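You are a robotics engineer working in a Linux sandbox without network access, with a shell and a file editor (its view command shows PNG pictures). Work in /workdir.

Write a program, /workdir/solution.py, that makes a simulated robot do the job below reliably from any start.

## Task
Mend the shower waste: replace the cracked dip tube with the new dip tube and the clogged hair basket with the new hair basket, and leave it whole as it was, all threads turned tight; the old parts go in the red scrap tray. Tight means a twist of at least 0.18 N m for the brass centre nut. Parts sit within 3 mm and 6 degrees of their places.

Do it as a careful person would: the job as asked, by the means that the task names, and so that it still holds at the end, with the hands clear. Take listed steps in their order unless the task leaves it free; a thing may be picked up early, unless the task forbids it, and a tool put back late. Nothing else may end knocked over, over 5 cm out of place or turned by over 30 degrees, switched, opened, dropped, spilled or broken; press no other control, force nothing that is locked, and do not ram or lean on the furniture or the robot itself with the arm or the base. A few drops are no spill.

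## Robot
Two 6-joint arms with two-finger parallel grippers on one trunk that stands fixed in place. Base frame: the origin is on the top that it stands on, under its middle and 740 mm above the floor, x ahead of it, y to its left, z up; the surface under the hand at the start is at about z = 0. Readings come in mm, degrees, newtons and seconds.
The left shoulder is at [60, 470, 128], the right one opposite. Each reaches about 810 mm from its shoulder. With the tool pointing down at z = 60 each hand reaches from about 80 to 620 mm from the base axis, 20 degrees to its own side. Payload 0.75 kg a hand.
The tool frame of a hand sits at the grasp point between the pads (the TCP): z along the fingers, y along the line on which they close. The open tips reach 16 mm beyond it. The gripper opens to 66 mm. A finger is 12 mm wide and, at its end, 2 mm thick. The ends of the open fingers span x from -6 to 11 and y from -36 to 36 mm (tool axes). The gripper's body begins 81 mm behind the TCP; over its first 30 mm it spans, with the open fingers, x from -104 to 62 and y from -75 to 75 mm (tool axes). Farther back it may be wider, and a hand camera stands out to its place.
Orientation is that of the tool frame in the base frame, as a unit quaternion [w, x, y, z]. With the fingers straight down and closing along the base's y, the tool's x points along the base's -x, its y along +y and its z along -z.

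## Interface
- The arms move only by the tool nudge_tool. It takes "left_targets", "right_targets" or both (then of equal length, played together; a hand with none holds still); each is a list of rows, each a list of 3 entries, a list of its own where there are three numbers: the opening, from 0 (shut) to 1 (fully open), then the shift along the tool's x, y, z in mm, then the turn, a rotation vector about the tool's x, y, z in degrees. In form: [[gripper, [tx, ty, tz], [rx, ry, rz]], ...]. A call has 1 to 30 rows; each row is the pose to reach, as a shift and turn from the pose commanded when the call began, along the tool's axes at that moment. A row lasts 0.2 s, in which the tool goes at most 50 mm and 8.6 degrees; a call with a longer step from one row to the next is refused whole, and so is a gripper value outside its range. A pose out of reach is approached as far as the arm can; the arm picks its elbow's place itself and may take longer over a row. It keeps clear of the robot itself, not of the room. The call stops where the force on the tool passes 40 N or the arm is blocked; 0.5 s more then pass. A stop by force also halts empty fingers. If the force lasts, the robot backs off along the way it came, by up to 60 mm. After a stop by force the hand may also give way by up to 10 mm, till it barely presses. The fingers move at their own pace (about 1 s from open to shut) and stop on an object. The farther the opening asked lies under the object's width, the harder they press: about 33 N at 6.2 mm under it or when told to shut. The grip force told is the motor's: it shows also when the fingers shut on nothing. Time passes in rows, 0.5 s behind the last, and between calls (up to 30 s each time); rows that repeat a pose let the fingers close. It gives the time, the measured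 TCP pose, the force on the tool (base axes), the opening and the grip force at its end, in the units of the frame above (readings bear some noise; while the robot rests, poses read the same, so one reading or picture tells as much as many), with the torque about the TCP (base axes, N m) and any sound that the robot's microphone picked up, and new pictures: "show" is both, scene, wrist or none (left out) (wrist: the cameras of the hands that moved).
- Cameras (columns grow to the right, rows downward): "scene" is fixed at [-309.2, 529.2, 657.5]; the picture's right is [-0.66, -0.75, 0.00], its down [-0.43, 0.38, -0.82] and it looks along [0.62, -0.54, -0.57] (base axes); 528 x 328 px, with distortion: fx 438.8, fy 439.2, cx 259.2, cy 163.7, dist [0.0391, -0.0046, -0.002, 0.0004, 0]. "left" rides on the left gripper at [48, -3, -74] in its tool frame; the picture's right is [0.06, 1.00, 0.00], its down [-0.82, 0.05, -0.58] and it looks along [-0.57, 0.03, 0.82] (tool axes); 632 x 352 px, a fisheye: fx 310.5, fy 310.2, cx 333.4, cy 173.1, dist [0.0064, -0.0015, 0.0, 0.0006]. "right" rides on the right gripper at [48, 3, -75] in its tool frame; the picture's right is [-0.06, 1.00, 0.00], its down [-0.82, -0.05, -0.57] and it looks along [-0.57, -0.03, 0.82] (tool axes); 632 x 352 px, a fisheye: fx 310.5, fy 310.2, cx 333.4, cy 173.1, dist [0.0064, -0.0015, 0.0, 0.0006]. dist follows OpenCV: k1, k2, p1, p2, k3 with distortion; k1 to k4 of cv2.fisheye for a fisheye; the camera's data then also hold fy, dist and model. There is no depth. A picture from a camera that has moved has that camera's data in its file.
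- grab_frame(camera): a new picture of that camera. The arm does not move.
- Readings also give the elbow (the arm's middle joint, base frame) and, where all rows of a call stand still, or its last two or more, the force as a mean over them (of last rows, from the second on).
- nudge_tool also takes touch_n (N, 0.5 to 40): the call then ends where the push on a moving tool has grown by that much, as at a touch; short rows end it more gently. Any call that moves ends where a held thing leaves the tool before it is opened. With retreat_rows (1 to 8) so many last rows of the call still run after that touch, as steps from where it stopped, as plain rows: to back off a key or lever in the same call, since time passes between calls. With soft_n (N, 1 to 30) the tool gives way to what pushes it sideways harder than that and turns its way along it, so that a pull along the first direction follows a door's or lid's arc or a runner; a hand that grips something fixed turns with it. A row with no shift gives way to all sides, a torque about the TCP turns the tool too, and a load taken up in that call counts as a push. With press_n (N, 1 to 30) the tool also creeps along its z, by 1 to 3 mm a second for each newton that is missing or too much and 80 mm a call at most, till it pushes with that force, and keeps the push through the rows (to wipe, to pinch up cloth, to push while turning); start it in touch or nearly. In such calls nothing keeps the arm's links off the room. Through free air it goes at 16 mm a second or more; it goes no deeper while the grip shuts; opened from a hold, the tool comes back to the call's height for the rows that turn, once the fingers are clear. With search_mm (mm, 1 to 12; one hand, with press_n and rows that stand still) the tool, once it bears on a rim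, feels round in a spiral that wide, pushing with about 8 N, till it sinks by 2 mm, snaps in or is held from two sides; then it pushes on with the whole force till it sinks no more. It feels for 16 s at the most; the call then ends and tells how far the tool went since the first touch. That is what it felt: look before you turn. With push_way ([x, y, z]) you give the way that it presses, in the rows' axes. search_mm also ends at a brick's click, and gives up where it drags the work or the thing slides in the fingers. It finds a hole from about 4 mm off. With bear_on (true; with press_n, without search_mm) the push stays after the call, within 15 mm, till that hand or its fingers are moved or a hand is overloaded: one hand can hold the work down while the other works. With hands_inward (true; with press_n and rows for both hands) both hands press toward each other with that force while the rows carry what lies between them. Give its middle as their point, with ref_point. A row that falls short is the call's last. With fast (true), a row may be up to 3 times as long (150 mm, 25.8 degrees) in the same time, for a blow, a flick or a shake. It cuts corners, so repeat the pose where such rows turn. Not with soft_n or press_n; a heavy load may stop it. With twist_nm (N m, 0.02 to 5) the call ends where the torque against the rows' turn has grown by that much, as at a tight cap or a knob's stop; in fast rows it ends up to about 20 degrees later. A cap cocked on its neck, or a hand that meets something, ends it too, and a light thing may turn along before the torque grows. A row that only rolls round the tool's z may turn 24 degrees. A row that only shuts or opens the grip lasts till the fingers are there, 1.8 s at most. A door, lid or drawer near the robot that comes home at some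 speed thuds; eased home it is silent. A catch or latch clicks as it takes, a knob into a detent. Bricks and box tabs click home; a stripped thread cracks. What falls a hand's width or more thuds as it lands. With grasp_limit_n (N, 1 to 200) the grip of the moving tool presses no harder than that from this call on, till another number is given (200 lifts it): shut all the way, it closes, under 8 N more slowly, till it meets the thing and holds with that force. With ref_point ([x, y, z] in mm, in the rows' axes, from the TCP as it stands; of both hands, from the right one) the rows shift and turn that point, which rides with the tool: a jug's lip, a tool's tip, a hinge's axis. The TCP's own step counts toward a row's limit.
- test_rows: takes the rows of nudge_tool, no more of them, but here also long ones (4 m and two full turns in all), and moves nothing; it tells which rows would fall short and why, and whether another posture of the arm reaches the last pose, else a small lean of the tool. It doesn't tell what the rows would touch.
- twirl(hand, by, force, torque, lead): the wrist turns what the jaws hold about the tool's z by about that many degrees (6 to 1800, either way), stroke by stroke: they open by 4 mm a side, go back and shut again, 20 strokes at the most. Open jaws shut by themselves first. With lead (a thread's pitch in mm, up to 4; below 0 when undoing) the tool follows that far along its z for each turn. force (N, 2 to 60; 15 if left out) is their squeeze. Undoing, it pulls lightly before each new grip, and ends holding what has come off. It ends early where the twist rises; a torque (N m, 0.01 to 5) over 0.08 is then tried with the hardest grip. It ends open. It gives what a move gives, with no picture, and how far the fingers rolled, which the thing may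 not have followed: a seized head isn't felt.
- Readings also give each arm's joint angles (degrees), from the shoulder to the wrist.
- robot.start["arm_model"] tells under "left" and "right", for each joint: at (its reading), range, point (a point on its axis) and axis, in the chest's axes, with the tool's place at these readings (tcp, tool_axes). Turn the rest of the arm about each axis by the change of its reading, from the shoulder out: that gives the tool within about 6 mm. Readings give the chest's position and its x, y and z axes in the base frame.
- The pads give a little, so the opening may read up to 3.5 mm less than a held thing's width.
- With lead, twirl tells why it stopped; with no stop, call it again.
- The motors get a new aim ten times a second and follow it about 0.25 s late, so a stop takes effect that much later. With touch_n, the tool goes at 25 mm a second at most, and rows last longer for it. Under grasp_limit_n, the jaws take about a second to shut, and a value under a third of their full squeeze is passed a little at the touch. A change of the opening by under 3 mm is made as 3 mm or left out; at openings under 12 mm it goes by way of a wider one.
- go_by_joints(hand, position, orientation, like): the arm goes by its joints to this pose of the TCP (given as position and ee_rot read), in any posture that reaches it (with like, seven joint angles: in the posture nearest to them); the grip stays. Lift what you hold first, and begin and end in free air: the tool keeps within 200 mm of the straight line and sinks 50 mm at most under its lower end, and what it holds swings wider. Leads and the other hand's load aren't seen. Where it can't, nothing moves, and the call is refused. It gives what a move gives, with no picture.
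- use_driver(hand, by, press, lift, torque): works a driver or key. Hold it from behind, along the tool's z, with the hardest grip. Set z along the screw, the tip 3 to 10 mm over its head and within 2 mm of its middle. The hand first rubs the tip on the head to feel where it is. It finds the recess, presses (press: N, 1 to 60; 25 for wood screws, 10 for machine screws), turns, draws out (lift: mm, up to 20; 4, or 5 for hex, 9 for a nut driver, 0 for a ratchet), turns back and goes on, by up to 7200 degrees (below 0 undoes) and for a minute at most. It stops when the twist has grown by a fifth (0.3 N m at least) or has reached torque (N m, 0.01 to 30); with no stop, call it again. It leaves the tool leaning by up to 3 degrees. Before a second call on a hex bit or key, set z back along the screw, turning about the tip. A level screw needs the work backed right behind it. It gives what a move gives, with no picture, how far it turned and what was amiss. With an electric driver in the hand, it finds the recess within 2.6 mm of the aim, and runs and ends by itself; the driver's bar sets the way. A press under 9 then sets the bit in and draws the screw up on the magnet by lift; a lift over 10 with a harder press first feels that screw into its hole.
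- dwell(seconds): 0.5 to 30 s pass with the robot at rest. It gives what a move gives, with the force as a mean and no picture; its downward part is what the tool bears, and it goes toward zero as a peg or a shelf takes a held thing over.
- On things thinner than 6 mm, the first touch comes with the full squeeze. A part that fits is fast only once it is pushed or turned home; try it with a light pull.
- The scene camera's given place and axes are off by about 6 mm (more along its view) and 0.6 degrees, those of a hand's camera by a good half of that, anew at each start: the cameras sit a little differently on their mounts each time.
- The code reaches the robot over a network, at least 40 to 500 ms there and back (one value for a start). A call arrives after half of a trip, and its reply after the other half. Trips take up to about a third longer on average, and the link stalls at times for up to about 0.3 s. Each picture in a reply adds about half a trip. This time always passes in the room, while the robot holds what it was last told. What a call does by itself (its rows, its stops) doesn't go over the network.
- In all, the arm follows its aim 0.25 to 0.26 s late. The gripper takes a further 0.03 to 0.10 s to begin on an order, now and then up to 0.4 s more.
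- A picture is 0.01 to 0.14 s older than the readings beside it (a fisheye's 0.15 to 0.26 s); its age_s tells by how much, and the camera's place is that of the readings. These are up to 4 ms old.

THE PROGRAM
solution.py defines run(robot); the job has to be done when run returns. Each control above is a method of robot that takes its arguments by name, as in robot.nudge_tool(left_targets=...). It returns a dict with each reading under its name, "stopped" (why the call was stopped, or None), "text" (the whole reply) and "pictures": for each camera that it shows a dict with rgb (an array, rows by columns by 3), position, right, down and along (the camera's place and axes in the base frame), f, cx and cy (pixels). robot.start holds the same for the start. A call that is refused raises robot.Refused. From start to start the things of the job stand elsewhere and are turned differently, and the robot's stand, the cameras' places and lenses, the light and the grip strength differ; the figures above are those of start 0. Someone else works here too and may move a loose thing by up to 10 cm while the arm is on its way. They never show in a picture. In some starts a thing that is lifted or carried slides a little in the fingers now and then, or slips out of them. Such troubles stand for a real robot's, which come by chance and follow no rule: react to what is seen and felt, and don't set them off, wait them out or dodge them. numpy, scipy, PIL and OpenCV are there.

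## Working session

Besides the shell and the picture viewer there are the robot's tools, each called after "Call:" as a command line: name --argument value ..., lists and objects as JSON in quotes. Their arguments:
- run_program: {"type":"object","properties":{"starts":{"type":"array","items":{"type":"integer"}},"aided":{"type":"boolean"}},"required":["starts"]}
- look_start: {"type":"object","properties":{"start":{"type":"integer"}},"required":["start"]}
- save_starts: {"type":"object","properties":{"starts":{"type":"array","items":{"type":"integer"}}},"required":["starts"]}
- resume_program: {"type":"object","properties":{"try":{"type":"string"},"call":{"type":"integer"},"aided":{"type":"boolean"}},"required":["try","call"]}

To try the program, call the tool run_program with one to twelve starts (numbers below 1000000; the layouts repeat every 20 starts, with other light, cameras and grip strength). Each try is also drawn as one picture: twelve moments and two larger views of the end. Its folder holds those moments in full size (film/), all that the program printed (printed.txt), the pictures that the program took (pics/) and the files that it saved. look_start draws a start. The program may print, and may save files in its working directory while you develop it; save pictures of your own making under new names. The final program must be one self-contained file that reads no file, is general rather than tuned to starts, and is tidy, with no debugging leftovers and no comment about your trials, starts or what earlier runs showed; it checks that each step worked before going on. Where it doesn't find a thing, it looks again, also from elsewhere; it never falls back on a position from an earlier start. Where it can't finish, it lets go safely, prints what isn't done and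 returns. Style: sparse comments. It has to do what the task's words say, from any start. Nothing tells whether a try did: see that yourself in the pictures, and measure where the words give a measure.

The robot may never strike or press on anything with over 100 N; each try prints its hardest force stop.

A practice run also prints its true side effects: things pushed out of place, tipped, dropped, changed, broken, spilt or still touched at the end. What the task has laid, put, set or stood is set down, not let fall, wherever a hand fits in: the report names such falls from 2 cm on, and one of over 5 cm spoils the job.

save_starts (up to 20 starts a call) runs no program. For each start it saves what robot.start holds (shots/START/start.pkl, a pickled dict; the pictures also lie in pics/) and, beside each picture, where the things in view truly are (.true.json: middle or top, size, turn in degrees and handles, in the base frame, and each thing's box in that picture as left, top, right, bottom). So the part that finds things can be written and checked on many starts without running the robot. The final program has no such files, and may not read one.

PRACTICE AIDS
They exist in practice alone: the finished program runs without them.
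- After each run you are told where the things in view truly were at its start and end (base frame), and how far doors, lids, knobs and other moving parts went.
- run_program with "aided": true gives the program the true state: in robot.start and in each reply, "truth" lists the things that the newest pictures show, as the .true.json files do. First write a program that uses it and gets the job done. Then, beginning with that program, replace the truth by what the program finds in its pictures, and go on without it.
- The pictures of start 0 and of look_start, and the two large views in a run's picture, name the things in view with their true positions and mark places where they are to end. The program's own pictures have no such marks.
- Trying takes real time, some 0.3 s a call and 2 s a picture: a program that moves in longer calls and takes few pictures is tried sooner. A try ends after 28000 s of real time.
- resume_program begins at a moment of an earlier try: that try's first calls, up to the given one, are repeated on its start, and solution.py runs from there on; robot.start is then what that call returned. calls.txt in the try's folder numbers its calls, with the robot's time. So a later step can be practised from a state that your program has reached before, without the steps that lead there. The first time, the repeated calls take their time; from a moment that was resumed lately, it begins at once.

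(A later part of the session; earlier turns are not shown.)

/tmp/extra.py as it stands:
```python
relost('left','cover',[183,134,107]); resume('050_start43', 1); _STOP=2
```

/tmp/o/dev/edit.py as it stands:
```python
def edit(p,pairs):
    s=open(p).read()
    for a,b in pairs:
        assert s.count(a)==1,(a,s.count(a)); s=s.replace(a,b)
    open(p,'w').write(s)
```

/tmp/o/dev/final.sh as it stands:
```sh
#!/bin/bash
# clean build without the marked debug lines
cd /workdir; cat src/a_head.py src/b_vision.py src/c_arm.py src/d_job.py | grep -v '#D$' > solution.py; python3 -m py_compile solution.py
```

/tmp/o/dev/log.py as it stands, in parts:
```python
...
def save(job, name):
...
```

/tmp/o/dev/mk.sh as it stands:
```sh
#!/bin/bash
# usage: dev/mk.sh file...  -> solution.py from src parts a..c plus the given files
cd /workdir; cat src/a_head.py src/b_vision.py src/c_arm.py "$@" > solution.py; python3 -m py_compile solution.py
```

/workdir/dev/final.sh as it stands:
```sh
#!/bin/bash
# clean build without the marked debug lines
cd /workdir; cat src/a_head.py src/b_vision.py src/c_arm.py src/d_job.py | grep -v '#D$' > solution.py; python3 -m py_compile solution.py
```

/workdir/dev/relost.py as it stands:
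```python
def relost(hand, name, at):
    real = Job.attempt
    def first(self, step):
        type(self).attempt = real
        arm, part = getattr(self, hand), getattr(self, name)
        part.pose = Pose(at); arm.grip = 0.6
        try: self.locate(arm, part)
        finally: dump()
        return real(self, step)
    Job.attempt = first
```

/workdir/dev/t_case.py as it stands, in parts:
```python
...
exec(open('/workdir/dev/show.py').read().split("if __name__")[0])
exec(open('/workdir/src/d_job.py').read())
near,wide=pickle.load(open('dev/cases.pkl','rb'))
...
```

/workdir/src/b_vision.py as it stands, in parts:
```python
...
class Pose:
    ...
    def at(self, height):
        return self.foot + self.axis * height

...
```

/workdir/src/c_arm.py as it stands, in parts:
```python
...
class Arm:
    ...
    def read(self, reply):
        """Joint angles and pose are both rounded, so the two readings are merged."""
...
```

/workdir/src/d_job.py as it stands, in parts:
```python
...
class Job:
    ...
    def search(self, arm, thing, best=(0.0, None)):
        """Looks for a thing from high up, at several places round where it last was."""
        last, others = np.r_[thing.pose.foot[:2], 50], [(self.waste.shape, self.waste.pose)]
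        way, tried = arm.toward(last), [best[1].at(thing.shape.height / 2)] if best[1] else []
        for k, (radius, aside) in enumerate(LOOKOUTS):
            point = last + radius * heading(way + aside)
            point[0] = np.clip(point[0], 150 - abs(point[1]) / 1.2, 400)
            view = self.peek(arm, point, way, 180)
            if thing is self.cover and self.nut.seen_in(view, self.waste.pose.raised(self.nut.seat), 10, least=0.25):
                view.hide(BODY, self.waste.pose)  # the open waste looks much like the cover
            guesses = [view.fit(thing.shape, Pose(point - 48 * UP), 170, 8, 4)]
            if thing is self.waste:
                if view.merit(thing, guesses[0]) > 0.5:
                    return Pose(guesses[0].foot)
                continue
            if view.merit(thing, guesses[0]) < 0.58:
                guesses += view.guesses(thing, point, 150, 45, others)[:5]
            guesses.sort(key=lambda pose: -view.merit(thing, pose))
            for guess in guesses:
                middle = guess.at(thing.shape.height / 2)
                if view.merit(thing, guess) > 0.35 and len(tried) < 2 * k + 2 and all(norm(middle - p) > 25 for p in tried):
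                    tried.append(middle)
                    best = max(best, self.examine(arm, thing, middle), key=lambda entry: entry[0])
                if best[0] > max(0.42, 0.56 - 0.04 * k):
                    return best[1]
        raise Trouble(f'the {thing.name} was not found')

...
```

View /workdir/runs/052_start43/film.png

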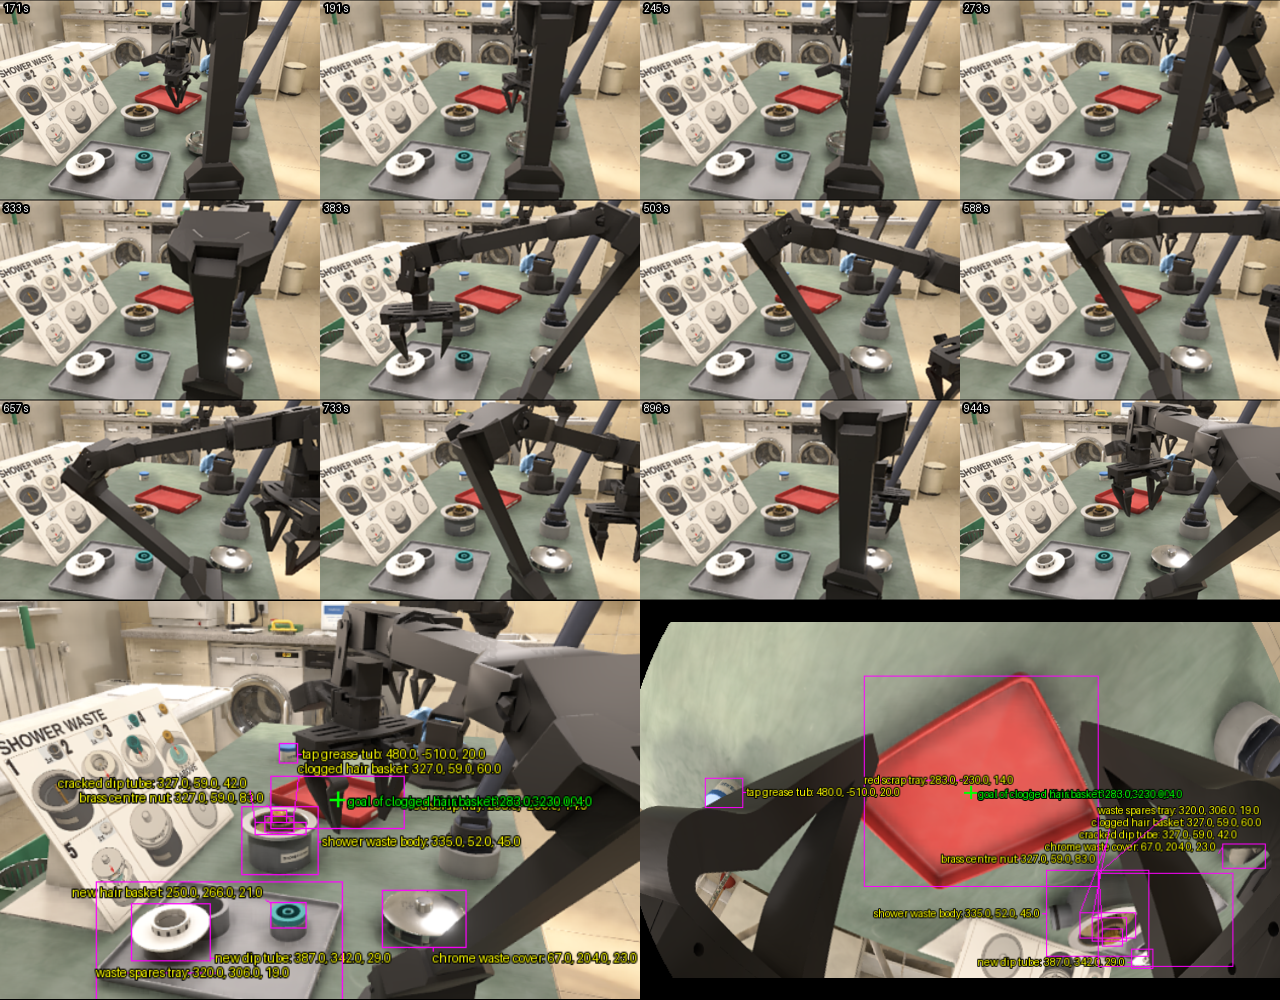

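```bash
cd /workdir && python3 - <<'E'
exec(open('dev/edit.py').read())
edit('src/d_job.py',[("[best[1].at(thing.shape.height / 2)] if best[1] else []","[best[1].at(thing.shape.height / 2)] if best[0] > 0.42 else []")])
E
sed -n 8,26p runs/050_start42/dev.txt | cut -c1-150
echo "relost('right','cover',[168,-170,107]); resume('050_start42', 1); _STOP=2" > /tmp/extra.py; dev/mk.sh src/d_job.py dev/log.py dev/relost.py /tmp/extra.py
```

```text
pull 10 [-0.1  0.1  0. ] [ 1.8  0.9 -0.1]
  ! 70 154.3 right heard: pop
pull 14 [ 3.2  3.9 12.8] [ 1.8  1.  -0.1]
74 t166 park right
spot [  68. -200.    0.] 101.57518 [  0.  40. -40.  80. -80.]
  SLIP cover [ 168.7 -170.4  106.7]
77 t171 locate right cover
80 t175 search right cover
82 t180 examine right cover
examined 0.25 (array([ 266.4, -141.3,   48.4]), 30)
     T chrome waste cover [261.0, -151.0, 58.0] yaw -70.0 tilt 61 [-5.0, 121.0]
106 t328 examine right cover
  ! 107 339.2 right right hand out of reach, approached as far as the arm can: row 9 (row 9: joint 1 at its end (1 is at the shoulder); short by 10.0 
  ! 108 340.3 right right hand out of reach, approached as far as the arm can: row 1 (row 1: joint 1 at its end (1 is at the shoulder); short by 9.0 m
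  ! 112 351.9 right right hand out of reach, approached as far as the arm can: row 8 (row 8: joint 1 at its end (1 is at the shoulder); short by 3.0 m
examined 0.13 (array([ -72.2, -474.8,   56.5]), 14)
     T chrome waste cover [261.0, -151.0, 58.0] yaw -70.0 tilt 61 [-5.0, 121.0]
Stopped, as the cover was not found. Not done: take off the cover, undo the nut, scrap the clogged basket, scrap the cracked tube, fit the new tube, f
113 t353 leave 
```

Call:
resume_program --try "050_start42" --call 77 --aided true

```text
start 42: the program ran to its end; ended at 416 s after 48 calls; force stops 0; side effects: none; picture: runs/053_start42/film.png
truly, at the start (base frame, mm): shower waste body middle [354.0, -116.0, 45.0], turned -70.0 degrees; new dip tube middle [362.0, 187.0, 29.0], turned -21.0 degrees; new hair basket middle [250.0, 154.0, 19.0], turned -1.0 degrees; chrome waste cover middle [344.0, -120.0, 90.0], turned -70.0 degrees; red scrap tray top [288.0, -349.0, 4.0], turned -87.0 degrees; waste spares tray middle [302.0, 144.0, 19.0], turned -88.0 degrees; red scrap tray middle [288.0, -349.0, 14.0], turned -87.0 degrees; shower waste leaflet middle [570.0, -100.0, 133.0], turned -90.0 degrees
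truly, at the end (base frame, mm): shower waste body middle [354.0, -116.0, 45.0], turned -70.0 degrees; new dip tube middle [362.0, 187.0, 29.0], turned -21.0 degrees; new hair basket middle [250.0, 154.0, 19.0], turned -1.0 degrees; brass centre nut middle [345.0, -120.0, 83.0], turned -70.0 degrees; chrome waste cover middle [68.0, -198.0, 23.0], turned -87.0 degrees; cracked dip tube middle [345.0, -120.0, 42.0], turned -70.0 degrees; clogged hair basket middle [345.0, -120.0, 60.0], turned -71.0 degrees; red scrap tray top [288.0, -349.0, 4.0], turned -87.0 degrees; red scrap tray middle [288.0, -349.0, 14.0], turned -87.0 degrees; waste spares tray middle [302.0, 144.0, 19.0], turned -88.0 degrees; thread tape reel middle [462.0, 457.0, 23.0], turned -90.0 degrees; thread tape reel middle [460.0, 460.0, 8.0], turned -90.0 degrees
```

```bash
cd /workdir && d=$(ls -d runs/*_start42 | tail -1); echo $d; cut -c1-190 $d/dev.txt; cat $d/printed.txt
```

```text
runs/053_start42
1 t171 locate right cover
4 t175 search right cover
6 t180 examine right cover
examined 0.51 (array([ 260.5, -152. ,   57.5]), 59)
     T chrome waste cover [261.0, -151.0, 58.0] yaw -70.0 tilt 61 [-5.0, 121.0]
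12 t228 examine right cover
examined 0.22 (array([231.7,  28.5,  48.4]), 65)
     T chrome waste cover [261.0, -151.0, 58.0] yaw -70.0 tilt 61 [-5.0, 121.0]
27 t339 open_cover 
27 t339 pick_up right cover
grip cost -10.2 way 16 slope -5 lean 0 tool 55 room 32.5
29 t374 take right cover
38 t393 park right
spot [  68. -200.    0.] 101.57518 [  0.  40. -40.  80. -80.]
47 t411 leave 
```

```bash
cd /workdir && grep -n -i -B14 -A8 "force" runs/050_start58/dev.txt | cut -c1-200 | head -60
```

```text
16-spot [152. 140.   0.] 52.0 [  0. -40. -80.]
17-  ! 142 304.6 left heard: thud
18-  SLIP nut [152.  138.8 109.3]
19-143 t306 locate left nut
20-146 t309 search left nut
21-148 t313 examine left nut
22-examined 0.75 (array([170.1, 160.9,   5.7]), 179)
23-     T brass centre nut [168.0, 160.0, 7.0] yaw 62.0 tilt 180 [0.0, 14.0]
24-Again: the nut got away.
25-[s2.pkl call 154]
26-154 t330 undo_nut 
27-154 t330 pick_up left nut
28-grip cost 28.6 way 312 slope 150 lean -105 tool 29 room 6.7
29-157 t340 take left nut
30:  ! 162 351.9 left stopped in row 7 (left hand): the force on the tool changed by as much as was asked; the commanded pose now lies on the row's line, as far along as the tool got
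31-Again: the nut could not be gripped.
32-[s2.pkl call 167]
33-167 t358 undo_nut 
34-167 t358 pick_up left nut
35-grip cost 32.2 way 27 slope -155 lean 125 tool 26 room 5.1
36-171 t367 take left nut
37:  ! 176 378.6 left stopped in row 7 (left hand): the force on the tool changed by as much as was asked; the commanded pose now lies on the row's line, as far along as the tool got
38-183 t388 park left
39-spot [152. 140.   0.] 52.0 [80.]
40-192 t407 examine left nut
41-  ! 194 411.9 left left hand out of reach, approached as far as the arm can: row 11 (row 11: joint 6 at its end (1 is at the shoulder); short by 3.0 mm and 7.0 degrees)
42-  ! 195 412.9 left left hand out of reach, approached as far as the arm can: row 2 (row 2: joint 6 at its end (1 is at the shoulder); short by 2.0 mm and 4.0 degrees)
43-examined 0.75 (array([147.4, 131.1,   4.3]), 179)
44-     T brass centre nut [146.0, 130.0, 7.0] yaw -173.0 tilt 180 [0.0, 14.0]
45-201 t428 pick_up left nut
--
70-281 t613 examine left nut
71-  ! 283 617.3 left left hand out of reach, approached as far as the arm can: row 6 (row 6: joint 6 at its end (1 is at the shoulder); short by 2.0 mm and 7.0 degrees)
72-  ! 284 618.4 left left hand out of reach, approached as far as the arm can: row 2 (row 2: joint 6 at its end (1 is at the shoulder); short by 2.0 mm and 4.0 degrees)
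73-  ! 285 619.3 left left hand out of reach, approached as far as the arm can: row 1 (row 1: joint 6 at its end (1 is at the shoulder); short by 1.0 mm and 6.0 degrees)
74-examined 0.5 (array([124. , 112.3,   5.7]), 2)
75-     T brass centre nut [123.0, 111.0, 7.0] yaw 103.0 tilt 0 [0.0, 14.0]
76-291 t634 search left nut
77-297 t648 pick_up left nut
78-300 t654 search left nut
79-303 t661 examine left nut
80-examined 0.73 (array([68.1, 58.6,  7.4]), 1)
81-     T brass centre nut [69.0, 56.0, 7.0] yaw 98.0 tilt 0 [0.0, 14.0]
82-grip cost -18.0 way 0 slope 0 lean 0 tool 0 room 26.0
83-318 t702 take left nut
84:  ! 320 706.1 left stopped in row 4 (left hand): the force on the tool passed its limit at 41 N (the readings are from after the stop) (hand on the robot's body); the commanded pose is now the meas
85-Again: the nut could not be gripped.
86-[s2.pkl call 323]
87-323 t710 undo_nut 
88-323 t710 pick_up left nut
89-grip cost -17.5 way 45 slope 0 lean 0 tool 0 room 25.4
90-325 t712 take left nut
91-335 t730 park left
92-spot [152. 140.   0.] 52.0 [  0. -40. -80.]
```

```bash
cd /workdir && grep -n "pkl call" runs/050_start58/dev.txt | head; echo "resume('050_start58', 2); _STOP=3" > /tmp/extra.py; dev/mk.sh src/d_job.py dev/log.py /tmp/extra.py
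```

```text
2:[s1.pkl call 42]
12:[s2.pkl call 81]
25:[s2.pkl call 154]
32:[s2.pkl call 167]
86:[s2.pkl call 323]
93:[s3.pkl call 344]
106:[s3.pkl call 381]
112:[s4.pkl call 405]
117:[s5.pkl call 434]
131:[s5.pkl call 466]
```

Call:
resume_program --try "050_start58" --call 318 --aided true

```text
start 58: the program ran to its end; ended at 745 s after 23 calls; force stops 0; side effects: none; picture: runs/054_start58/film.png
truly, at the start (base frame, mm): shower waste body middle [249.0, 43.0, 45.0], turned -109.0 degrees; new dip tube middle [362.0, 328.0, 28.0], turned -102.0 degrees; new hair basket middle [256.0, 301.0, 19.0], turned -82.0 degrees; chrome waste cover middle [240.0, 46.0, 90.0], turned -109.0 degrees; cracked dip tube middle [240.0, 46.0, 42.0], turned -109.0 degrees; clogged hair basket middle [240.0, 46.0, 60.0], turned -109.0 degrees; red scrap tray top [308.0, -236.0, 4.0], turned -83.0 degrees; waste spares tray middle [297.0, 279.0, 19.0], turned -99.0 degrees; red scrap tray middle [308.0, -236.0, 14.0], turned -83.0 degrees; shower waste leaflet middle [569.0, 90.0, 133.0], turned -89.0 degrees
truly, at the end (base frame, mm): shower waste body middle [249.0, 43.0, 45.0], turned -107.0 degrees; new dip tube middle [365.0, 331.0, 28.0], turned -103.0 degrees; new hair basket middle [258.0, 306.0, 19.0], turned -83.0 degrees; brass centre nut middle [149.0, 140.0, 7.0], turned 38.0 degrees; chrome waste cover middle [65.0, 196.0, 23.0], turned -109.0 degrees; cracked dip tube middle [239.0, 46.0, 42.0], turned -107.0 degrees; clogged hair basket middle [239.0, 46.0, 60.0], turned -107.0 degrees; red scrap tray top [308.0, -236.0, 4.0], turned -83.0 degrees; waste spares tray middle [299.0, 283.0, 19.0], turned -99.0 degrees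; red scrap tray middle [308.0, -236.0, 14.0], turned -83.0 degrees; tap grease tub middle [480.0, -510.0, 20.0], turned -110.0 degrees
```

```bash
cd /workdir && d=$(ls -d runs/*_start58 | tail -1); echo $d; cut -c1-190 $d/dev.txt; cat $d/printed.txt
```

```text
runs/054_start58
1 t702 undo_nut 
1 t702 pick_up left nut
  ! 2 703.5 left left hand out of reach, approached as far as the arm can: row 1 (row 1: the arm would meet the robot's body; short by 10.0 mm and 1.0 degrees)
grip cost -17.4 way 60 slope 0 lean 0 tool 0 room 5.1
3 t704 take left nut
13 t723 park left
spot [152. 140.   0.] 52.0 [  0. -40. -80.]
22 t740 leave 
```

```bash
cd /workdir && dev/final.sh && cp -r src old/src_055 && cp solution.py old/final_055.py && grep -n "DEBUG\|TRUE\|print(\|open(\|pickle\|tr(arm" solution.py; python3 -m pyflakes solution.py 2>&1 | head; wc -l solution.py; awk 'length>135' solution.py | wc -l; sed -n 62,76p solution.py; grep -n -B4 "^class Thing" solution.py; grep -n -B5 "^JOINTS" solution.py
```

```text
1405:            print(f'Again: {reason}.')
1429:        print(f'Stopped, as {trouble}. Not done: {", ".join(name for name, _ in steps)}.')
python3.13: No module named pyflakes
1430 solution.py
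1
            for way in np.linspace(0, 360, max(1, round(360 * np.sin(np.radians(tilt)) / step)), endpoint=False)]


def down(yaw, tilt=0.0):
    """Fingers down, the hand camera looking toward the given bearing; tilt swings the tips that way."""
    return turn(-tilt * heading(yaw + 90)) @ frame(-UP, heading(yaw + 90))


class Shape:
    """A round part: edges (radius, height, +1 if lighter inside, -1 if outside, else 0), solids (r0, r1, z0, z1),
    further rims (radius, height) that show when it is tipped, and the directions in which its axis may come to lie."""

    def __init__(self, edges, solids, rims=(), rests=(), walls=False):
        self.edges, self.solids, self.rims, self.rests, self.walls = edges, solids, rims, rests, walls
        self.radius = max(s[1] for s in solids)
686-        arm.read(arm.reply)
687-    return Pose(np.r_[x[18:], 0])
688-
689-
690:class Thing:
448-        view.block(position + finger_points(FINGER_SHADOW, width, side, steps) @ axes.T)
449-
450-
451-
452-
453:JOINTS = [0, 1, 3, 4, 5, 6]
```

Call:
run_program --starts '[212,213,214,215,216,217,218,219,220,221,222,223]'

```text
start 212: the program ran to its end; ended at 806 s after 453 calls; force stops 0; side effects: none; picture: runs/055_start212/film.png
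truly, at the start (base frame, mm): shower waste body middle [201.0, 6.0, 45.0], turned -86.0 degrees; new dip tube middle [261.0, 274.0, 29.0], turned -119.0 degrees; new hair basket middle [146.0, 245.0, 19.0], turned 126.0 degrees; chrome waste cover middle [191.0, 6.0, 90.0], turned -86.0 degrees; cracked dip tube middle [191.0, 6.0, 42.0], turned -86.0 degrees; clogged hair basket middle [191.0, 6.0, 60.0], turned -86.0 degrees; red scrap tray top [197.0, -252.0, 4.0], turned -59.0 degrees; tap grease tub middle [380.0, -560.0, 20.0], turned -110.0 degrees; waste spares tray middle [225.0, 235.0, 19.0], turned -90.0 degrees; shower waste leaflet middle [480.0, 13.0, 133.0], turned -90.0 degrees; red scrap tray middle [197.0, -252.0, 14.0], turned -59.0 degrees
truly, at the end (base frame, mm): shower waste body middle [198.0, 10.0, 45.0], turned -86.0 degrees; chrome waste cover middle [188.0, 9.0, 90.0], turned -86.0 degrees; cracked dip tube middle [239.0, -220.0, 28.0], turned -107.0 degrees; clogged hair basket middle [155.0, -277.0, 19.0], turned -96.0 degrees; red scrap tray top [197.0, -252.0, 4.0], turned -59.0 degrees; red scrap tray middle [197.0, -252.0, 14.0], turned -59.0 degrees; waste spares tray middle [225.0, 235.0, 19.0], turned -90.0 degrees; thread tape reel middle [362.0, 557.0, 23.0], turned -90.0 degrees; tap grease tub middle [380.0, -560.0, 20.0], turned -110.0 degrees; thread tape reel middle [360.0, 560.0, 8.0], turned -90.0 degrees

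start 213: the program ran to its end; ended at 449 s after 237 calls; force stops 0; side effects: none; picture: runs/055_start213/film.png
truly, at the start (base frame, mm): shower waste body middle [348.0, 12.0, 45.0], turned -106.0 degrees; new dip tube middle [361.0, 246.0, 30.0], turned -91.0 degrees; new hair basket middle [246.0, 228.0, 21.0], turned -91.0 degrees; chrome waste cover middle [338.0, 15.0, 90.0], turned -106.0 degrees; red scrap tray top [271.0, -235.0, 4.0], turned -83.0 degrees; waste spares tray middle [317.0, 267.0, 19.0], turned -91.0 degrees; red scrap tray middle [271.0, -235.0, 14.0], turned -83.0 degrees; shower waste leaflet middle [571.0, 3.0, 133.0], turned -90.0 degrees
truly, at the end (base frame, mm): shower waste body middle [348.0, 12.0, 45.0], turned -105.0 degrees; new dip tube middle [361.0, 246.0, 30.0], turned -91.0 degrees; new hair basket middle [246.0, 228.0, 21.0], turned -91.0 degrees; brass centre nut middle [114.0, 111.0, 7.0], turned -135.0 degrees; chrome waste cover middle [71.0, 203.0, 23.0], turned -106.0 degrees; cracked dip tube middle [60.0, -192.0, 24.0], turned -112.0 degrees; clogged hair basket middle [221.0, -237.0, 19.0], turned -110.0 degrees; red scrap tray top [271.0, -235.0, 4.0], turned -83.0 degrees; red scrap tray middle [271.0, -235.0, 14.0], turned -83.0 degrees; waste spares tray middle [317.0, 267.0, 19.0], turned -91.0 degrees; tap grease tub middle [480.0, -510.0, 20.0], turned -110.0 degrees
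Stopped, as no place was found in the tray. Not done: scrap the cracked tube, fit the new tube, fit the new basket, tighten the nut, put on the cover.

start 214: the program ran to its end; ended at 754 s after 431 calls; force stops 0; side effects: none; picture: runs/055_start214/film.png
truly, at the start (base frame, mm): shower waste body middle [365.0, 11.0, 45.0], turned -93.0 degrees; new dip tube middle [358.0, 238.0, 30.0], turned -95.0 degrees; new hair basket middle [253.0, 290.0, 19.0], turned 153.0 degrees; chrome waste cover middle [354.0, 12.0, 90.0], turned -93.0 degrees; red scrap tray top [275.0, -191.0, 4.0], turned -84.0 degrees; red scrap tray middle [275.0, -191.0, 14.0], turned -84.0 degrees; waste spares tray middle [315.0, 262.0, 19.0], turned -95.0 degrees; shower waste leaflet middle [577.0, 0.0, 133.0], turned -92.0 degrees
truly, at the end (base frame, mm): shower waste body middle [366.0, 12.0, 45.0], turned -91.0 degrees; new dip tube middle [356.0, 11.0, 42.0], turned -115.0 degrees; new hair basket middle [356.0, 11.0, 60.0], turned 137.0 degrees; chrome waste cover middle [356.0, 12.0, 90.0], turned -92.0 degrees; cracked dip tube middle [326.0, -179.0, 28.0], turned -98.0 degrees; clogged hair basket middle [233.0, -190.0, 19.0], turned -108.0 degrees; red scrap tray top [275.0, -191.0, 4.0], turned -84.0 degrees; red scrap tray middle [275.0, -191.0, 14.0], turned -84.0 degrees; waste spares tray middle [315.0, 262.0, 19.0], turned -95.0 degrees

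start 215: the program ran to its end; ended at 821 s after 450 calls; force stops 0; side effects: none; picture: runs/055_start215/film.png
truly, at the start (base frame, mm): shower waste body middle [294.0, 8.0, 45.0], turned -87.0 degrees; new dip tube middle [307.0, 240.0, 30.0], turned -95.0 degrees; new hair basket middle [220.0, 293.0, 19.0], turned 1.0 degrees; chrome waste cover middle [284.0, 7.0, 90.0], turned -87.0 degrees; red scrap tray top [255.0, -202.0, 4.0], turned -97.0 degrees; waste spares tray middle [264.0, 264.0, 19.0], turned -95.0 degrees; shower waste leaflet middle [521.0, 53.0, 133.0], turned -90.0 degrees; red scrap tray middle [255.0, -202.0, 14.0], turned -97.0 degrees
truly, at the end (base frame, mm): shower waste body middle [297.0, 4.0, 45.0], turned -85.0 degrees; new dip tube middle [286.0, 3.0, 42.0], turned -112.0 degrees; new hair basket middle [286.0, 3.0, 60.0], turned -17.0 degrees; chrome waste cover middle [287.0, 3.0, 90.0], turned -85.0 degrees; cracked dip tube middle [303.0, -198.0, 28.0], turned -102.0 degrees; clogged hair basket middle [208.0, -192.0, 19.0], turned -87.0 degrees; red scrap tray top [255.0, -202.0, 4.0], turned -97.0 degrees; waste spares tray middle [264.0, 264.0, 19.0], turned -95.0 degrees; red scrap tray middle [255.0, -202.0, 14.0], turned -97.0 degrees; tap grease tub middle [430.0, -510.0, 20.0], turned -110.0 degrees; thread tape reel middle [412.0, 607.0, 23.0], turned -90.0 degrees; thread tape reel middle [410.0, 610.0, 8.0], turned -90.0 degrees

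start 216: the program ran to its end; ended at 804 s after 453 calls; force stops 0; side effects: none; picture: runs/055_start216/film.png
truly, at the start (base frame, mm): shower waste body middle [354.0, 11.0, 45.0], turned -100.0 degrees; new dip tube middle [356.0, 234.0, 30.0], turned -89.0 degrees; new hair basket middle [261.0, 275.0, 19.0], turned -158.0 degrees; chrome waste cover middle [344.0, 13.0, 90.0], turned -100.0 degrees; clogged hair basket middle [344.0, 13.0, 60.0], turned -100.0 degrees; red scrap tray top [265.0, -251.0, 4.0], turned -73.0 degrees; shower waste leaflet middle [569.0, 4.0, 133.0], turned -93.0 degrees; waste spares tray middle [310.0, 254.0, 19.0], turned -89.0 degrees; red scrap tray middle [265.0, -251.0, 14.0], turned -73.0 degrees
truly, at the end (base frame, mm): shower waste body middle [353.0, 11.0, 45.0], turned -99.0 degrees; new dip tube middle [343.0, 12.0, 42.0], turned -105.0 degrees; new hair basket middle [343.0, 12.0, 60.0], turned -175.0 degrees; chrome waste cover middle [343.0, 13.0, 90.0], turned -100.0 degrees; cracked dip tube middle [314.0, -222.0, 28.0], turned -117.0 degrees; clogged hair basket middle [223.0, -257.0, 19.0], turned 175.0 degrees; red scrap tray top [265.0, -251.0, 4.0], turned -73.0 degrees; red scrap tray middle [265.0, -251.0, 14.0], turned -73.0 degrees; waste spares tray middle [310.0, 254.0, 19.0], turned -89.0 degrees; thread tape reel middle [462.0, 557.0, 23.0], turned -90.0 degrees

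start 217: the program ran to its end; ended at 748 s after 425 calls; force stops 0; side effects: none; picture: runs/055_start217/film.png
truly, at the start (base frame, mm): shower waste body middle [263.0, -2.0, 45.0], turned -113.0 degrees; new dip tube middle [320.0, 215.0, 30.0], turned -90.0 degrees; new hair basket middle [205.0, 195.0, 21.0], turned -90.0 degrees; chrome waste cover middle [254.0, 2.0, 90.0], turned -113.0 degrees; red scrap tray top [254.0, -267.0, 4.0], turned -116.0 degrees; waste spares tray middle [275.0, 235.0, 19.0], turned -90.0 degrees; red scrap tray middle [254.0, -267.0, 14.0], turned -116.0 degrees; shower waste leaflet middle [522.0, -5.0, 133.0], turned -90.0 degrees
truly, at the end (base frame, mm): shower waste body middle [265.0, 2.0, 45.0], turned -111.0 degrees; new dip tube middle [256.0, 6.0, 42.0], turned -112.0 degrees; new hair basket middle [256.0, 6.0, 60.0], turned -16.0 degrees; chrome waste cover middle [255.0, 6.0, 90.0], turned -114.0 degrees; cracked dip tube middle [292.0, -276.0, 28.0], turned -140.0 degrees; clogged hair basket middle [210.0, -237.0, 19.0], turned -150.0 degrees; red scrap tray top [254.0, -267.0, 4.0], turned -116.0 degrees; red scrap tray middle [254.0, -267.0, 14.0], turned -116.0 degrees; waste spares tray middle [275.0, 235.0, 19.0], turned -90.0 degrees; thread tape reel middle [412.0, 557.0, 23.0], turned -90.0 degrees; thread tape reel middle [410.0, 560.0, 8.0], turned -90.0 degrees; tap grease tub middle [430.0, -560.0, 20.0], turned -110.0 degrees

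start 218: the program ran to its end; ended at 776 s after 423 calls; force stops 0; side effects: none; picture: runs/055_start218/film.png
truly, at the start (base frame, mm): shower waste body middle [249.0, 43.0, 45.0], turned -109.0 degrees; new dip tube middle [362.0, 328.0, 28.0], turned -102.0 degrees; new hair basket middle [256.0, 302.0, 19.0], turned -82.0 degrees; chrome waste cover middle [240.0, 46.0, 90.0], turned -109.0 degrees; cracked dip tube middle [240.0, 46.0, 42.0], turned -109.0 degrees; red scrap tray top [308.0, -236.0, 4.0], turned -83.0 degrees; waste spares tray middle [297.0, 279.0, 19.0], turned -99.0 degrees; red scrap tray middle [308.0, -236.0, 14.0], turned -83.0 degrees; shower waste leaflet middle [569.0, 90.0, 133.0], turned -89.0 degrees; thread tape reel middle [462.0, 607.0, 23.0], turned -90.0 degrees; thread tape reel middle [460.0, 610.0, 8.0], turned -90.0 degrees
truly, at the end (base frame, mm): shower waste body middle [250.0, 42.0, 45.0], turned -109.0 degrees; new dip tube middle [240.0, 45.0, 42.0], turned -144.0 degrees; chrome waste cover middle [240.0, 45.0, 90.0], turned -109.0 degrees; cracked dip tube middle [358.0, -216.0, 28.0], turned -140.0 degrees; clogged hair basket middle [267.0, -236.0, 19.0], turned -131.0 degrees; red scrap tray top [308.0, -236.0, 4.0], turned -83.0 degrees; waste spares tray middle [297.0, 279.0, 19.0], turned -99.0 degrees; red scrap tray middle [308.0, -236.0, 14.0], turned -83.0 degrees; tap grease tub middle [480.0, -510.0, 20.0], turned -110.0 degrees

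start 219: the program ran to its end; ended at 758 s after 433 calls; force stops 0; side effects: none; picture: runs/055_start219/film.png
truly, at the start (base frame, mm): shower waste body middle [268.0, 22.0, 45.0], turned -97.0 degrees; new dip tube middle [326.0, 303.0, 28.0], turned 13.0 degrees; new hair basket middle [319.0, 187.0, 19.0], turned -78.0 degrees; chrome waste cover middle [257.0, 23.0, 90.0], turned -97.0 degrees; cracked dip tube middle [257.0, 23.0, 42.0], turned -97.0 degrees; red scrap tray top [260.0, -191.0, 4.0], turned -100.0 degrees; waste spares tray middle [325.0, 235.0, 19.0], turned -90.0 degrees; red scrap tray middle [260.0, -191.0, 14.0], turned -100.0 degrees; shower waste leaflet middle [573.0, -36.0, 133.0], turned -91.0 degrees; thread tape reel middle [462.0, 557.0, 23.0], turned -90.0 degrees; thread tape reel middle [460.0, 560.0, 8.0], turned -90.0 degrees
truly, at the end (base frame, mm): shower waste body middle [266.0, 24.0, 45.0], turned -98.0 degrees; new dip tube middle [256.0, 25.0, 42.0], turned -22.0 degrees; chrome waste cover middle [256.0, 25.0, 90.0], turned -97.0 degrees; cracked dip tube middle [303.0, -189.0, 28.0], turned -117.0 degrees; clogged hair basket middle [209.0, -177.0, 19.0], turned -101.0 degrees; red scrap tray top [260.0, -191.0, 4.0], turned -100.0 degrees; red scrap tray middle [260.0, -191.0, 14.0], turned -100.0 degrees; waste spares tray middle [325.0, 235.0, 19.0], turned -90.0 degrees; thread tape reel middle [462.0, 557.0, 23.0], turned -90.0 degrees; thread tape reel middle [460.0, 560.0, 8.0], turned -90.0 degrees

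start 220: the program ran to its end; ended at 809 s after 446 calls; force stops 0; side effects: none; picture: runs/055_start220/film.png
truly, at the start (base frame, mm): shower waste body middle [285.0, -32.0, 45.0], turned -95.0 degrees; new dip tube middle [269.0, 302.0, 28.0], turned -171.0 degrees; new hair basket middle [263.0, 166.0, 19.0], turned -88.0 degrees; chrome waste cover middle [275.0, -31.0, 90.0], turned -95.0 degrees; red scrap tray top [252.0, -283.0, 4.0], turned -108.0 degrees; waste spares tray middle [275.0, 235.0, 19.0], turned -90.0 degrees; shower waste leaflet middle [533.0, -52.0, 133.0], turned -90.0 degrees; red scrap tray middle [252.0, -283.0, 14.0], turned -108.0 degrees
truly, at the end (base frame, mm): shower waste body middle [288.0, -29.0, 45.0], turned -96.0 degrees; new dip tube middle [278.0, -28.0, 42.0], turned 160.0 degrees; new hair basket middle [278.0, -27.0, 60.0], turned -101.0 degrees; brass centre nut middle [278.0, -28.0, 82.0], turned -114.0 degrees; chrome waste cover middle [278.0, -28.0, 90.0], turned -96.0 degrees; cracked dip tube middle [295.0, -293.0, 28.0], turned -123.0 degrees; clogged hair basket middle [207.0, -264.0, 19.0], turned -108.0 degrees; red scrap tray top [252.0, -283.0, 4.0], turned -108.0 degrees; red scrap tray middle [252.0, -283.0, 14.0], turned -108.0 degrees; waste spares tray middle [275.0, 235.0, 19.0], turned -90.0 degrees; thread tape reel middle [412.0, 557.0, 23.0], turned -90.0 degrees; thread tape reel middle [410.0, 560.0, 8.0], turned -90.0 degrees; tap grease tub middle [430.0, -560.0, 20.0], turned -110.0 degrees

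start 221: the program ran to its end; ended at 798 s after 425 calls; force stops 0; side effects: none; picture: runs/055_start221/film.png
truly, at the start (base frame, mm): shower waste body middle [204.0, -27.0, 45.0], turned -76.0 degrees; new dip tube middle [316.0, 295.0, 28.0], turned 53.0 degrees; new hair basket middle [199.0, 262.0, 19.0], turned -167.0 degrees; chrome waste cover middle [194.0, -29.0, 90.0], turned -76.0 degrees; red scrap tray top [285.0, -242.0, 4.0], turned -91.0 degrees; shower waste leaflet middle [527.0, -18.0, 133.0], turned -88.0 degrees; red scrap tray middle [285.0, -242.0, 14.0], turned -91.0 degrees; waste spares tray middle [275.0, 235.0, 19.0], turned -90.0 degrees
truly, at the end (base frame, mm): shower waste body middle [207.0, -25.0, 45.0], turned -74.0 degrees; new dip tube middle [197.0, -27.0, 42.0], turned 12.0 degrees; new hair basket middle [197.0, -27.0, 60.0], turned 178.0 degrees; chrome waste cover middle [197.0, -27.0, 90.0], turned -77.0 degrees; cracked dip tube middle [340.0, -235.0, 28.0], turned -104.0 degrees; clogged hair basket middle [238.0, -246.0, 19.0], turned -95.0 degrees; red scrap tray top [285.0, -242.0, 4.0], turned -91.0 degrees; waste spares tray middle [275.0, 235.0, 19.0], turned -90.0 degrees; red scrap tray middle [285.0, -242.0, 14.0], turned -91.0 degrees; thread tape reel middle [412.0, 557.0, 23.0], turned -90.0 degrees; thread tape reel middle [410.0, 560.0, 8.0], turned -90.0 degrees; tap grease tub middle [430.0, -560.0, 20.0], turned -110.0 degrees

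start 222: the program ran to its end; ended at 744 s after 437 calls; force stops 0; side effects: none; picture: runs/055_start222/film.png
truly, at the start (base frame, mm): shower waste body middle [354.0, -116.0, 45.0], turned -70.0 degrees; new dip tube middle [362.0, 187.0, 29.0], turned -21.0 degrees; new hair basket middle [250.0, 154.0, 19.0], turned -1.0 degrees; chrome waste cover middle [344.0, -120.0, 90.0], turned -70.0 degrees; red scrap tray top [288.0, -349.0, 4.0], turned -87.0 degrees; waste spares tray middle [302.0, 144.0, 19.0], turned -88.0 degrees; red scrap tray middle [288.0, -349.0, 14.0], turned -87.0 degrees; shower waste leaflet middle [570.0, -100.0, 133.0], turned -90.0 degrees; thread tape reel middle [462.0, 457.0, 23.0], turned -90.0 degrees; thread tape reel middle [460.0, 460.0, 8.0], turned -90.0 degrees
truly, at the end (base frame, mm): shower waste body middle [355.0, -116.0, 45.0], turned -71.0 degrees; new dip tube middle [346.0, -119.0, 42.0], turned -43.0 degrees; new hair basket middle [346.0, -118.0, 60.0], turned -7.0 degrees; brass centre nut middle [346.0, -119.0, 82.0], turned -88.0 degrees; chrome waste cover middle [346.0, -119.0, 90.0], turned -71.0 degrees; cracked dip tube middle [337.0, -335.0, 28.0], turned -96.0 degrees; clogged hair basket middle [245.0, -342.0, 19.0], turned -90.0 degrees; red scrap tray top [288.0, -349.0, 4.0], turned -87.0 degrees; red scrap tray middle [288.0, -349.0, 14.0], turned -87.0 degrees; waste spares tray middle [302.0, 144.0, 19.0], turned -88.0 degrees; thread tape reel middle [462.0, 457.0, 23.0], turned -90.0 degrees; thread tape reel middle [460.0, 460.0, 8.0], turned -90.0 degrees

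start 223: the program ran to its end; ended at 856 s after 450 calls; force stops 0; side effects: none; picture: runs/055_start223/film.png
truly, at the start (base frame, mm): shower waste body middle [335.0, 52.0, 45.0], turned -131.0 degrees; new dip tube middle [387.0, 342.0, 29.0], turned 110.0 degrees; new hair basket middle [250.0, 266.0, 21.0], turned -90.0 degrees; chrome waste cover middle [327.0, 59.0, 90.0], turned -131.0 degrees; cracked dip tube middle [327.0, 59.0, 42.0], turned -131.0 degrees; red scrap tray top [283.0, -230.0, 4.0], turned -113.0 degrees; waste spares tray middle [320.0, 306.0, 19.0], turned -90.0 degrees; red scrap tray middle [283.0, -230.0, 14.0], turned -113.0 degrees; shower waste leaflet middle [576.0, 117.0, 133.0], turned -91.0 degrees; thread tape reel middle [462.0, 607.0, 23.0], turned -90.0 degrees; thread tape reel middle [460.0, 610.0, 8.0], turned -90.0 degrees
truly, at the end (base frame, mm): shower waste body middle [330.0, 56.0, 45.0], turned -130.0 degrees; new dip tube middle [323.0, 63.0, 42.0], turned 74.0 degrees; new hair basket middle [323.0, 63.0, 60.0], turned -103.0 degrees; chrome waste cover middle [323.0, 62.0, 90.0], turned -130.0 degrees; cracked dip tube middle [329.0, -244.0, 28.0], turned -151.0 degrees; clogged hair basket middle [240.0, -200.0, 19.0], turned -140.0 degrees; red scrap tray top [283.0, -230.0, 4.0], turned -113.0 degrees; red scrap tray middle [283.0, -230.0, 14.0], turned -113.0 degrees; waste spares tray middle [320.0, 306.0, 19.0], turned -90.0 degrees; tap grease tub middle [480.0, -510.0, 20.0], turned -110.0 degrees
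```

View /workdir/runs/055_start213/film.png

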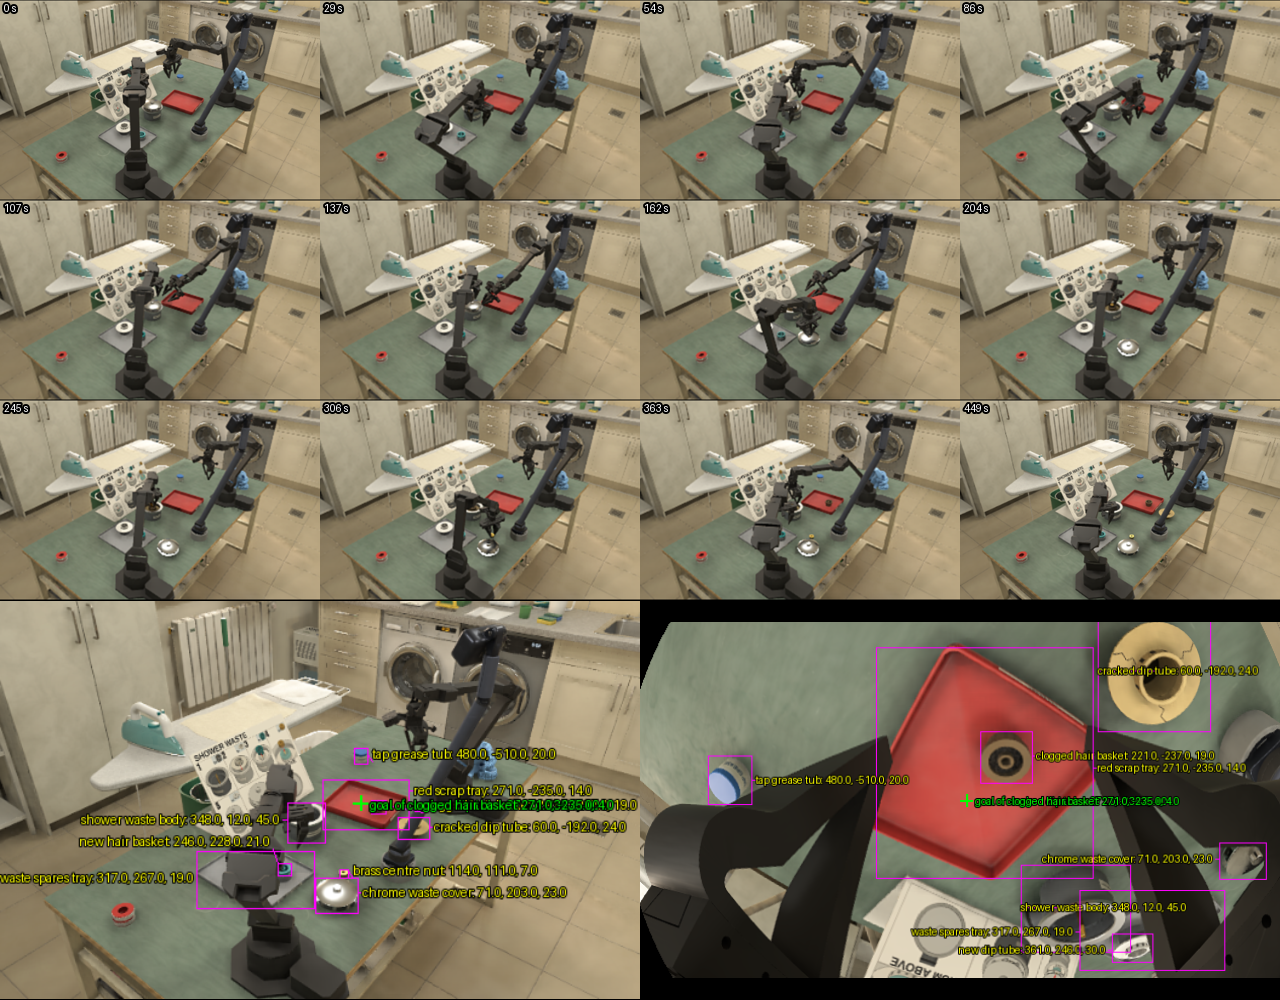

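```bash
cd /workdir; ls runs/055_start213 runs/055_start213/pics | tail -40; tail -75 runs/055_start213/calls.txt | cut -c1-160 | tr '\n' ';'
```

```text
185_left.json
185_left.png
195_right.json
195_right.png
201_right.json
201_right.png
204_right.json
204_right.png
210_right.json
210_right.png
213_right.json
213_right.png
221_right.json
221_right.png
224_right.json
224_right.png
229_right.json
229_right.png
232_right.json
232_right.png
238_right.json
238_right.png
240_right.json
240_right.png
242_right.json
242_right.png
244_right.json
244_right.png
246_right.json
246_right.png
249_right.json
249_right.png
251_right.json
251_right.png
254_right.json
254_right.png
265_right.json
265_right.png
268_right.json
268_right.png
163 321.4 s nudge_tool;164 323.0 s nudge_tool;165 324.2 s nudge_tool;166 326.9 s nudge_tool;167 328.1 s nudge_tool;168 328.9 s nudge_tool;169 330.8 s nudge_tool;170 331.9 s nudge_tool;171 332.8 s nudge_tool;172 334.2 s nudge_tool;173 335.4 s nudge_tool;174 336.6 s nudge_tool;175 340.8 s nudge_tool;176 341.6 s nudge_tool;177 343.8 s nudge_tool;178 345.2 s nudge_tool;179 346.1 s nudge_tool;180 349.7 s nudge_tool;181 350.9 s nudge_tool;182 352.0 s nudge_tool;183 353.0 s nudge_tool;184 354.4 s nudge_tool;185 356.0 s nudge_tool;186 357.6 s nudge_tool;187 358.4 s nudge_tool;188 362.9 s nudge_tool;189 363.6 s nudge_tool;190 365.2 s nudge_tool;191 366.4 s nudge_tool;192 369.1 s nudge_tool;193 370.3 s nudge_tool;194 371.1 s nudge_tool;195 373.0 s nudge_tool;196 374.2 s nudge_tool;197 375.1 s nudge_tool;198 376.6 s nudge_tool;199 377.8 s nudge_tool;200 379.2 s nudge_tool;201 383.6 s nudge_tool;202 384.4 s nudge_tool;203 388.2 s nudge_tool;204 389.1 s nudge_tool;205 392.6 s nudge_tool;206 393.5 s nudge_tool;207 397.3 s nudge_tool;208 398.1 s nudge_tool;209 402.3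 s nudge_tool;210 403.1 s nudge_tool;211 406.9 s nudge_tool;212 407.7 s nudge_tool;213 411.0 s nudge_tool;214 411.8 s nudge_tool;215 414.9 s nudge_tool;216 416.3 s nudge_tool;217 417.1 s nudge_tool;218 419.7 s nudge_tool;219 420.5 s nudge_tool;220 421.8 s nudge_tool;221 422.6 s nudge_tool;222 423.9 s nudge_tool;223 424.7 s nudge_tool;224 426.3 s nudge_tool;225 427.7 s nudge_tool;226 430.3 s nudge_tool;227 431.1 s nudge_tool;228 433.5 s nudge_tool;229 435.1 s nudge_tool;230 435.9 s nudge_tool;231 439.5 s nudge_tool;232 440.7 s nudge_tool;233 441.7 s nudge_tool;234 442.7 s nudge_tool;235 444.3 s nudge_tool;236 445.9 s nudge_tool;237 448.5 s nudge_tool;
```

```bash
cd /workdir && python3 - <<'E'
from PIL import Image, ImageDraw
fs=[210,213,221,232,238,240,242,244,246,249,251,254]
W,H=632,352
m=Image.new('RGB',(W*3,H*4))
for k,f in enumerate(fs):
    im=Image.open(f'runs/055_start213/pics/{f}_right.png').convert('RGB'); ImageDraw.Draw(im).text((5,5),str(f),fill='yellow'); m.paste(im,(k%3*W,k//3*H))
m.save('/tmp/m.png')
E
```

```text
(no output)
```

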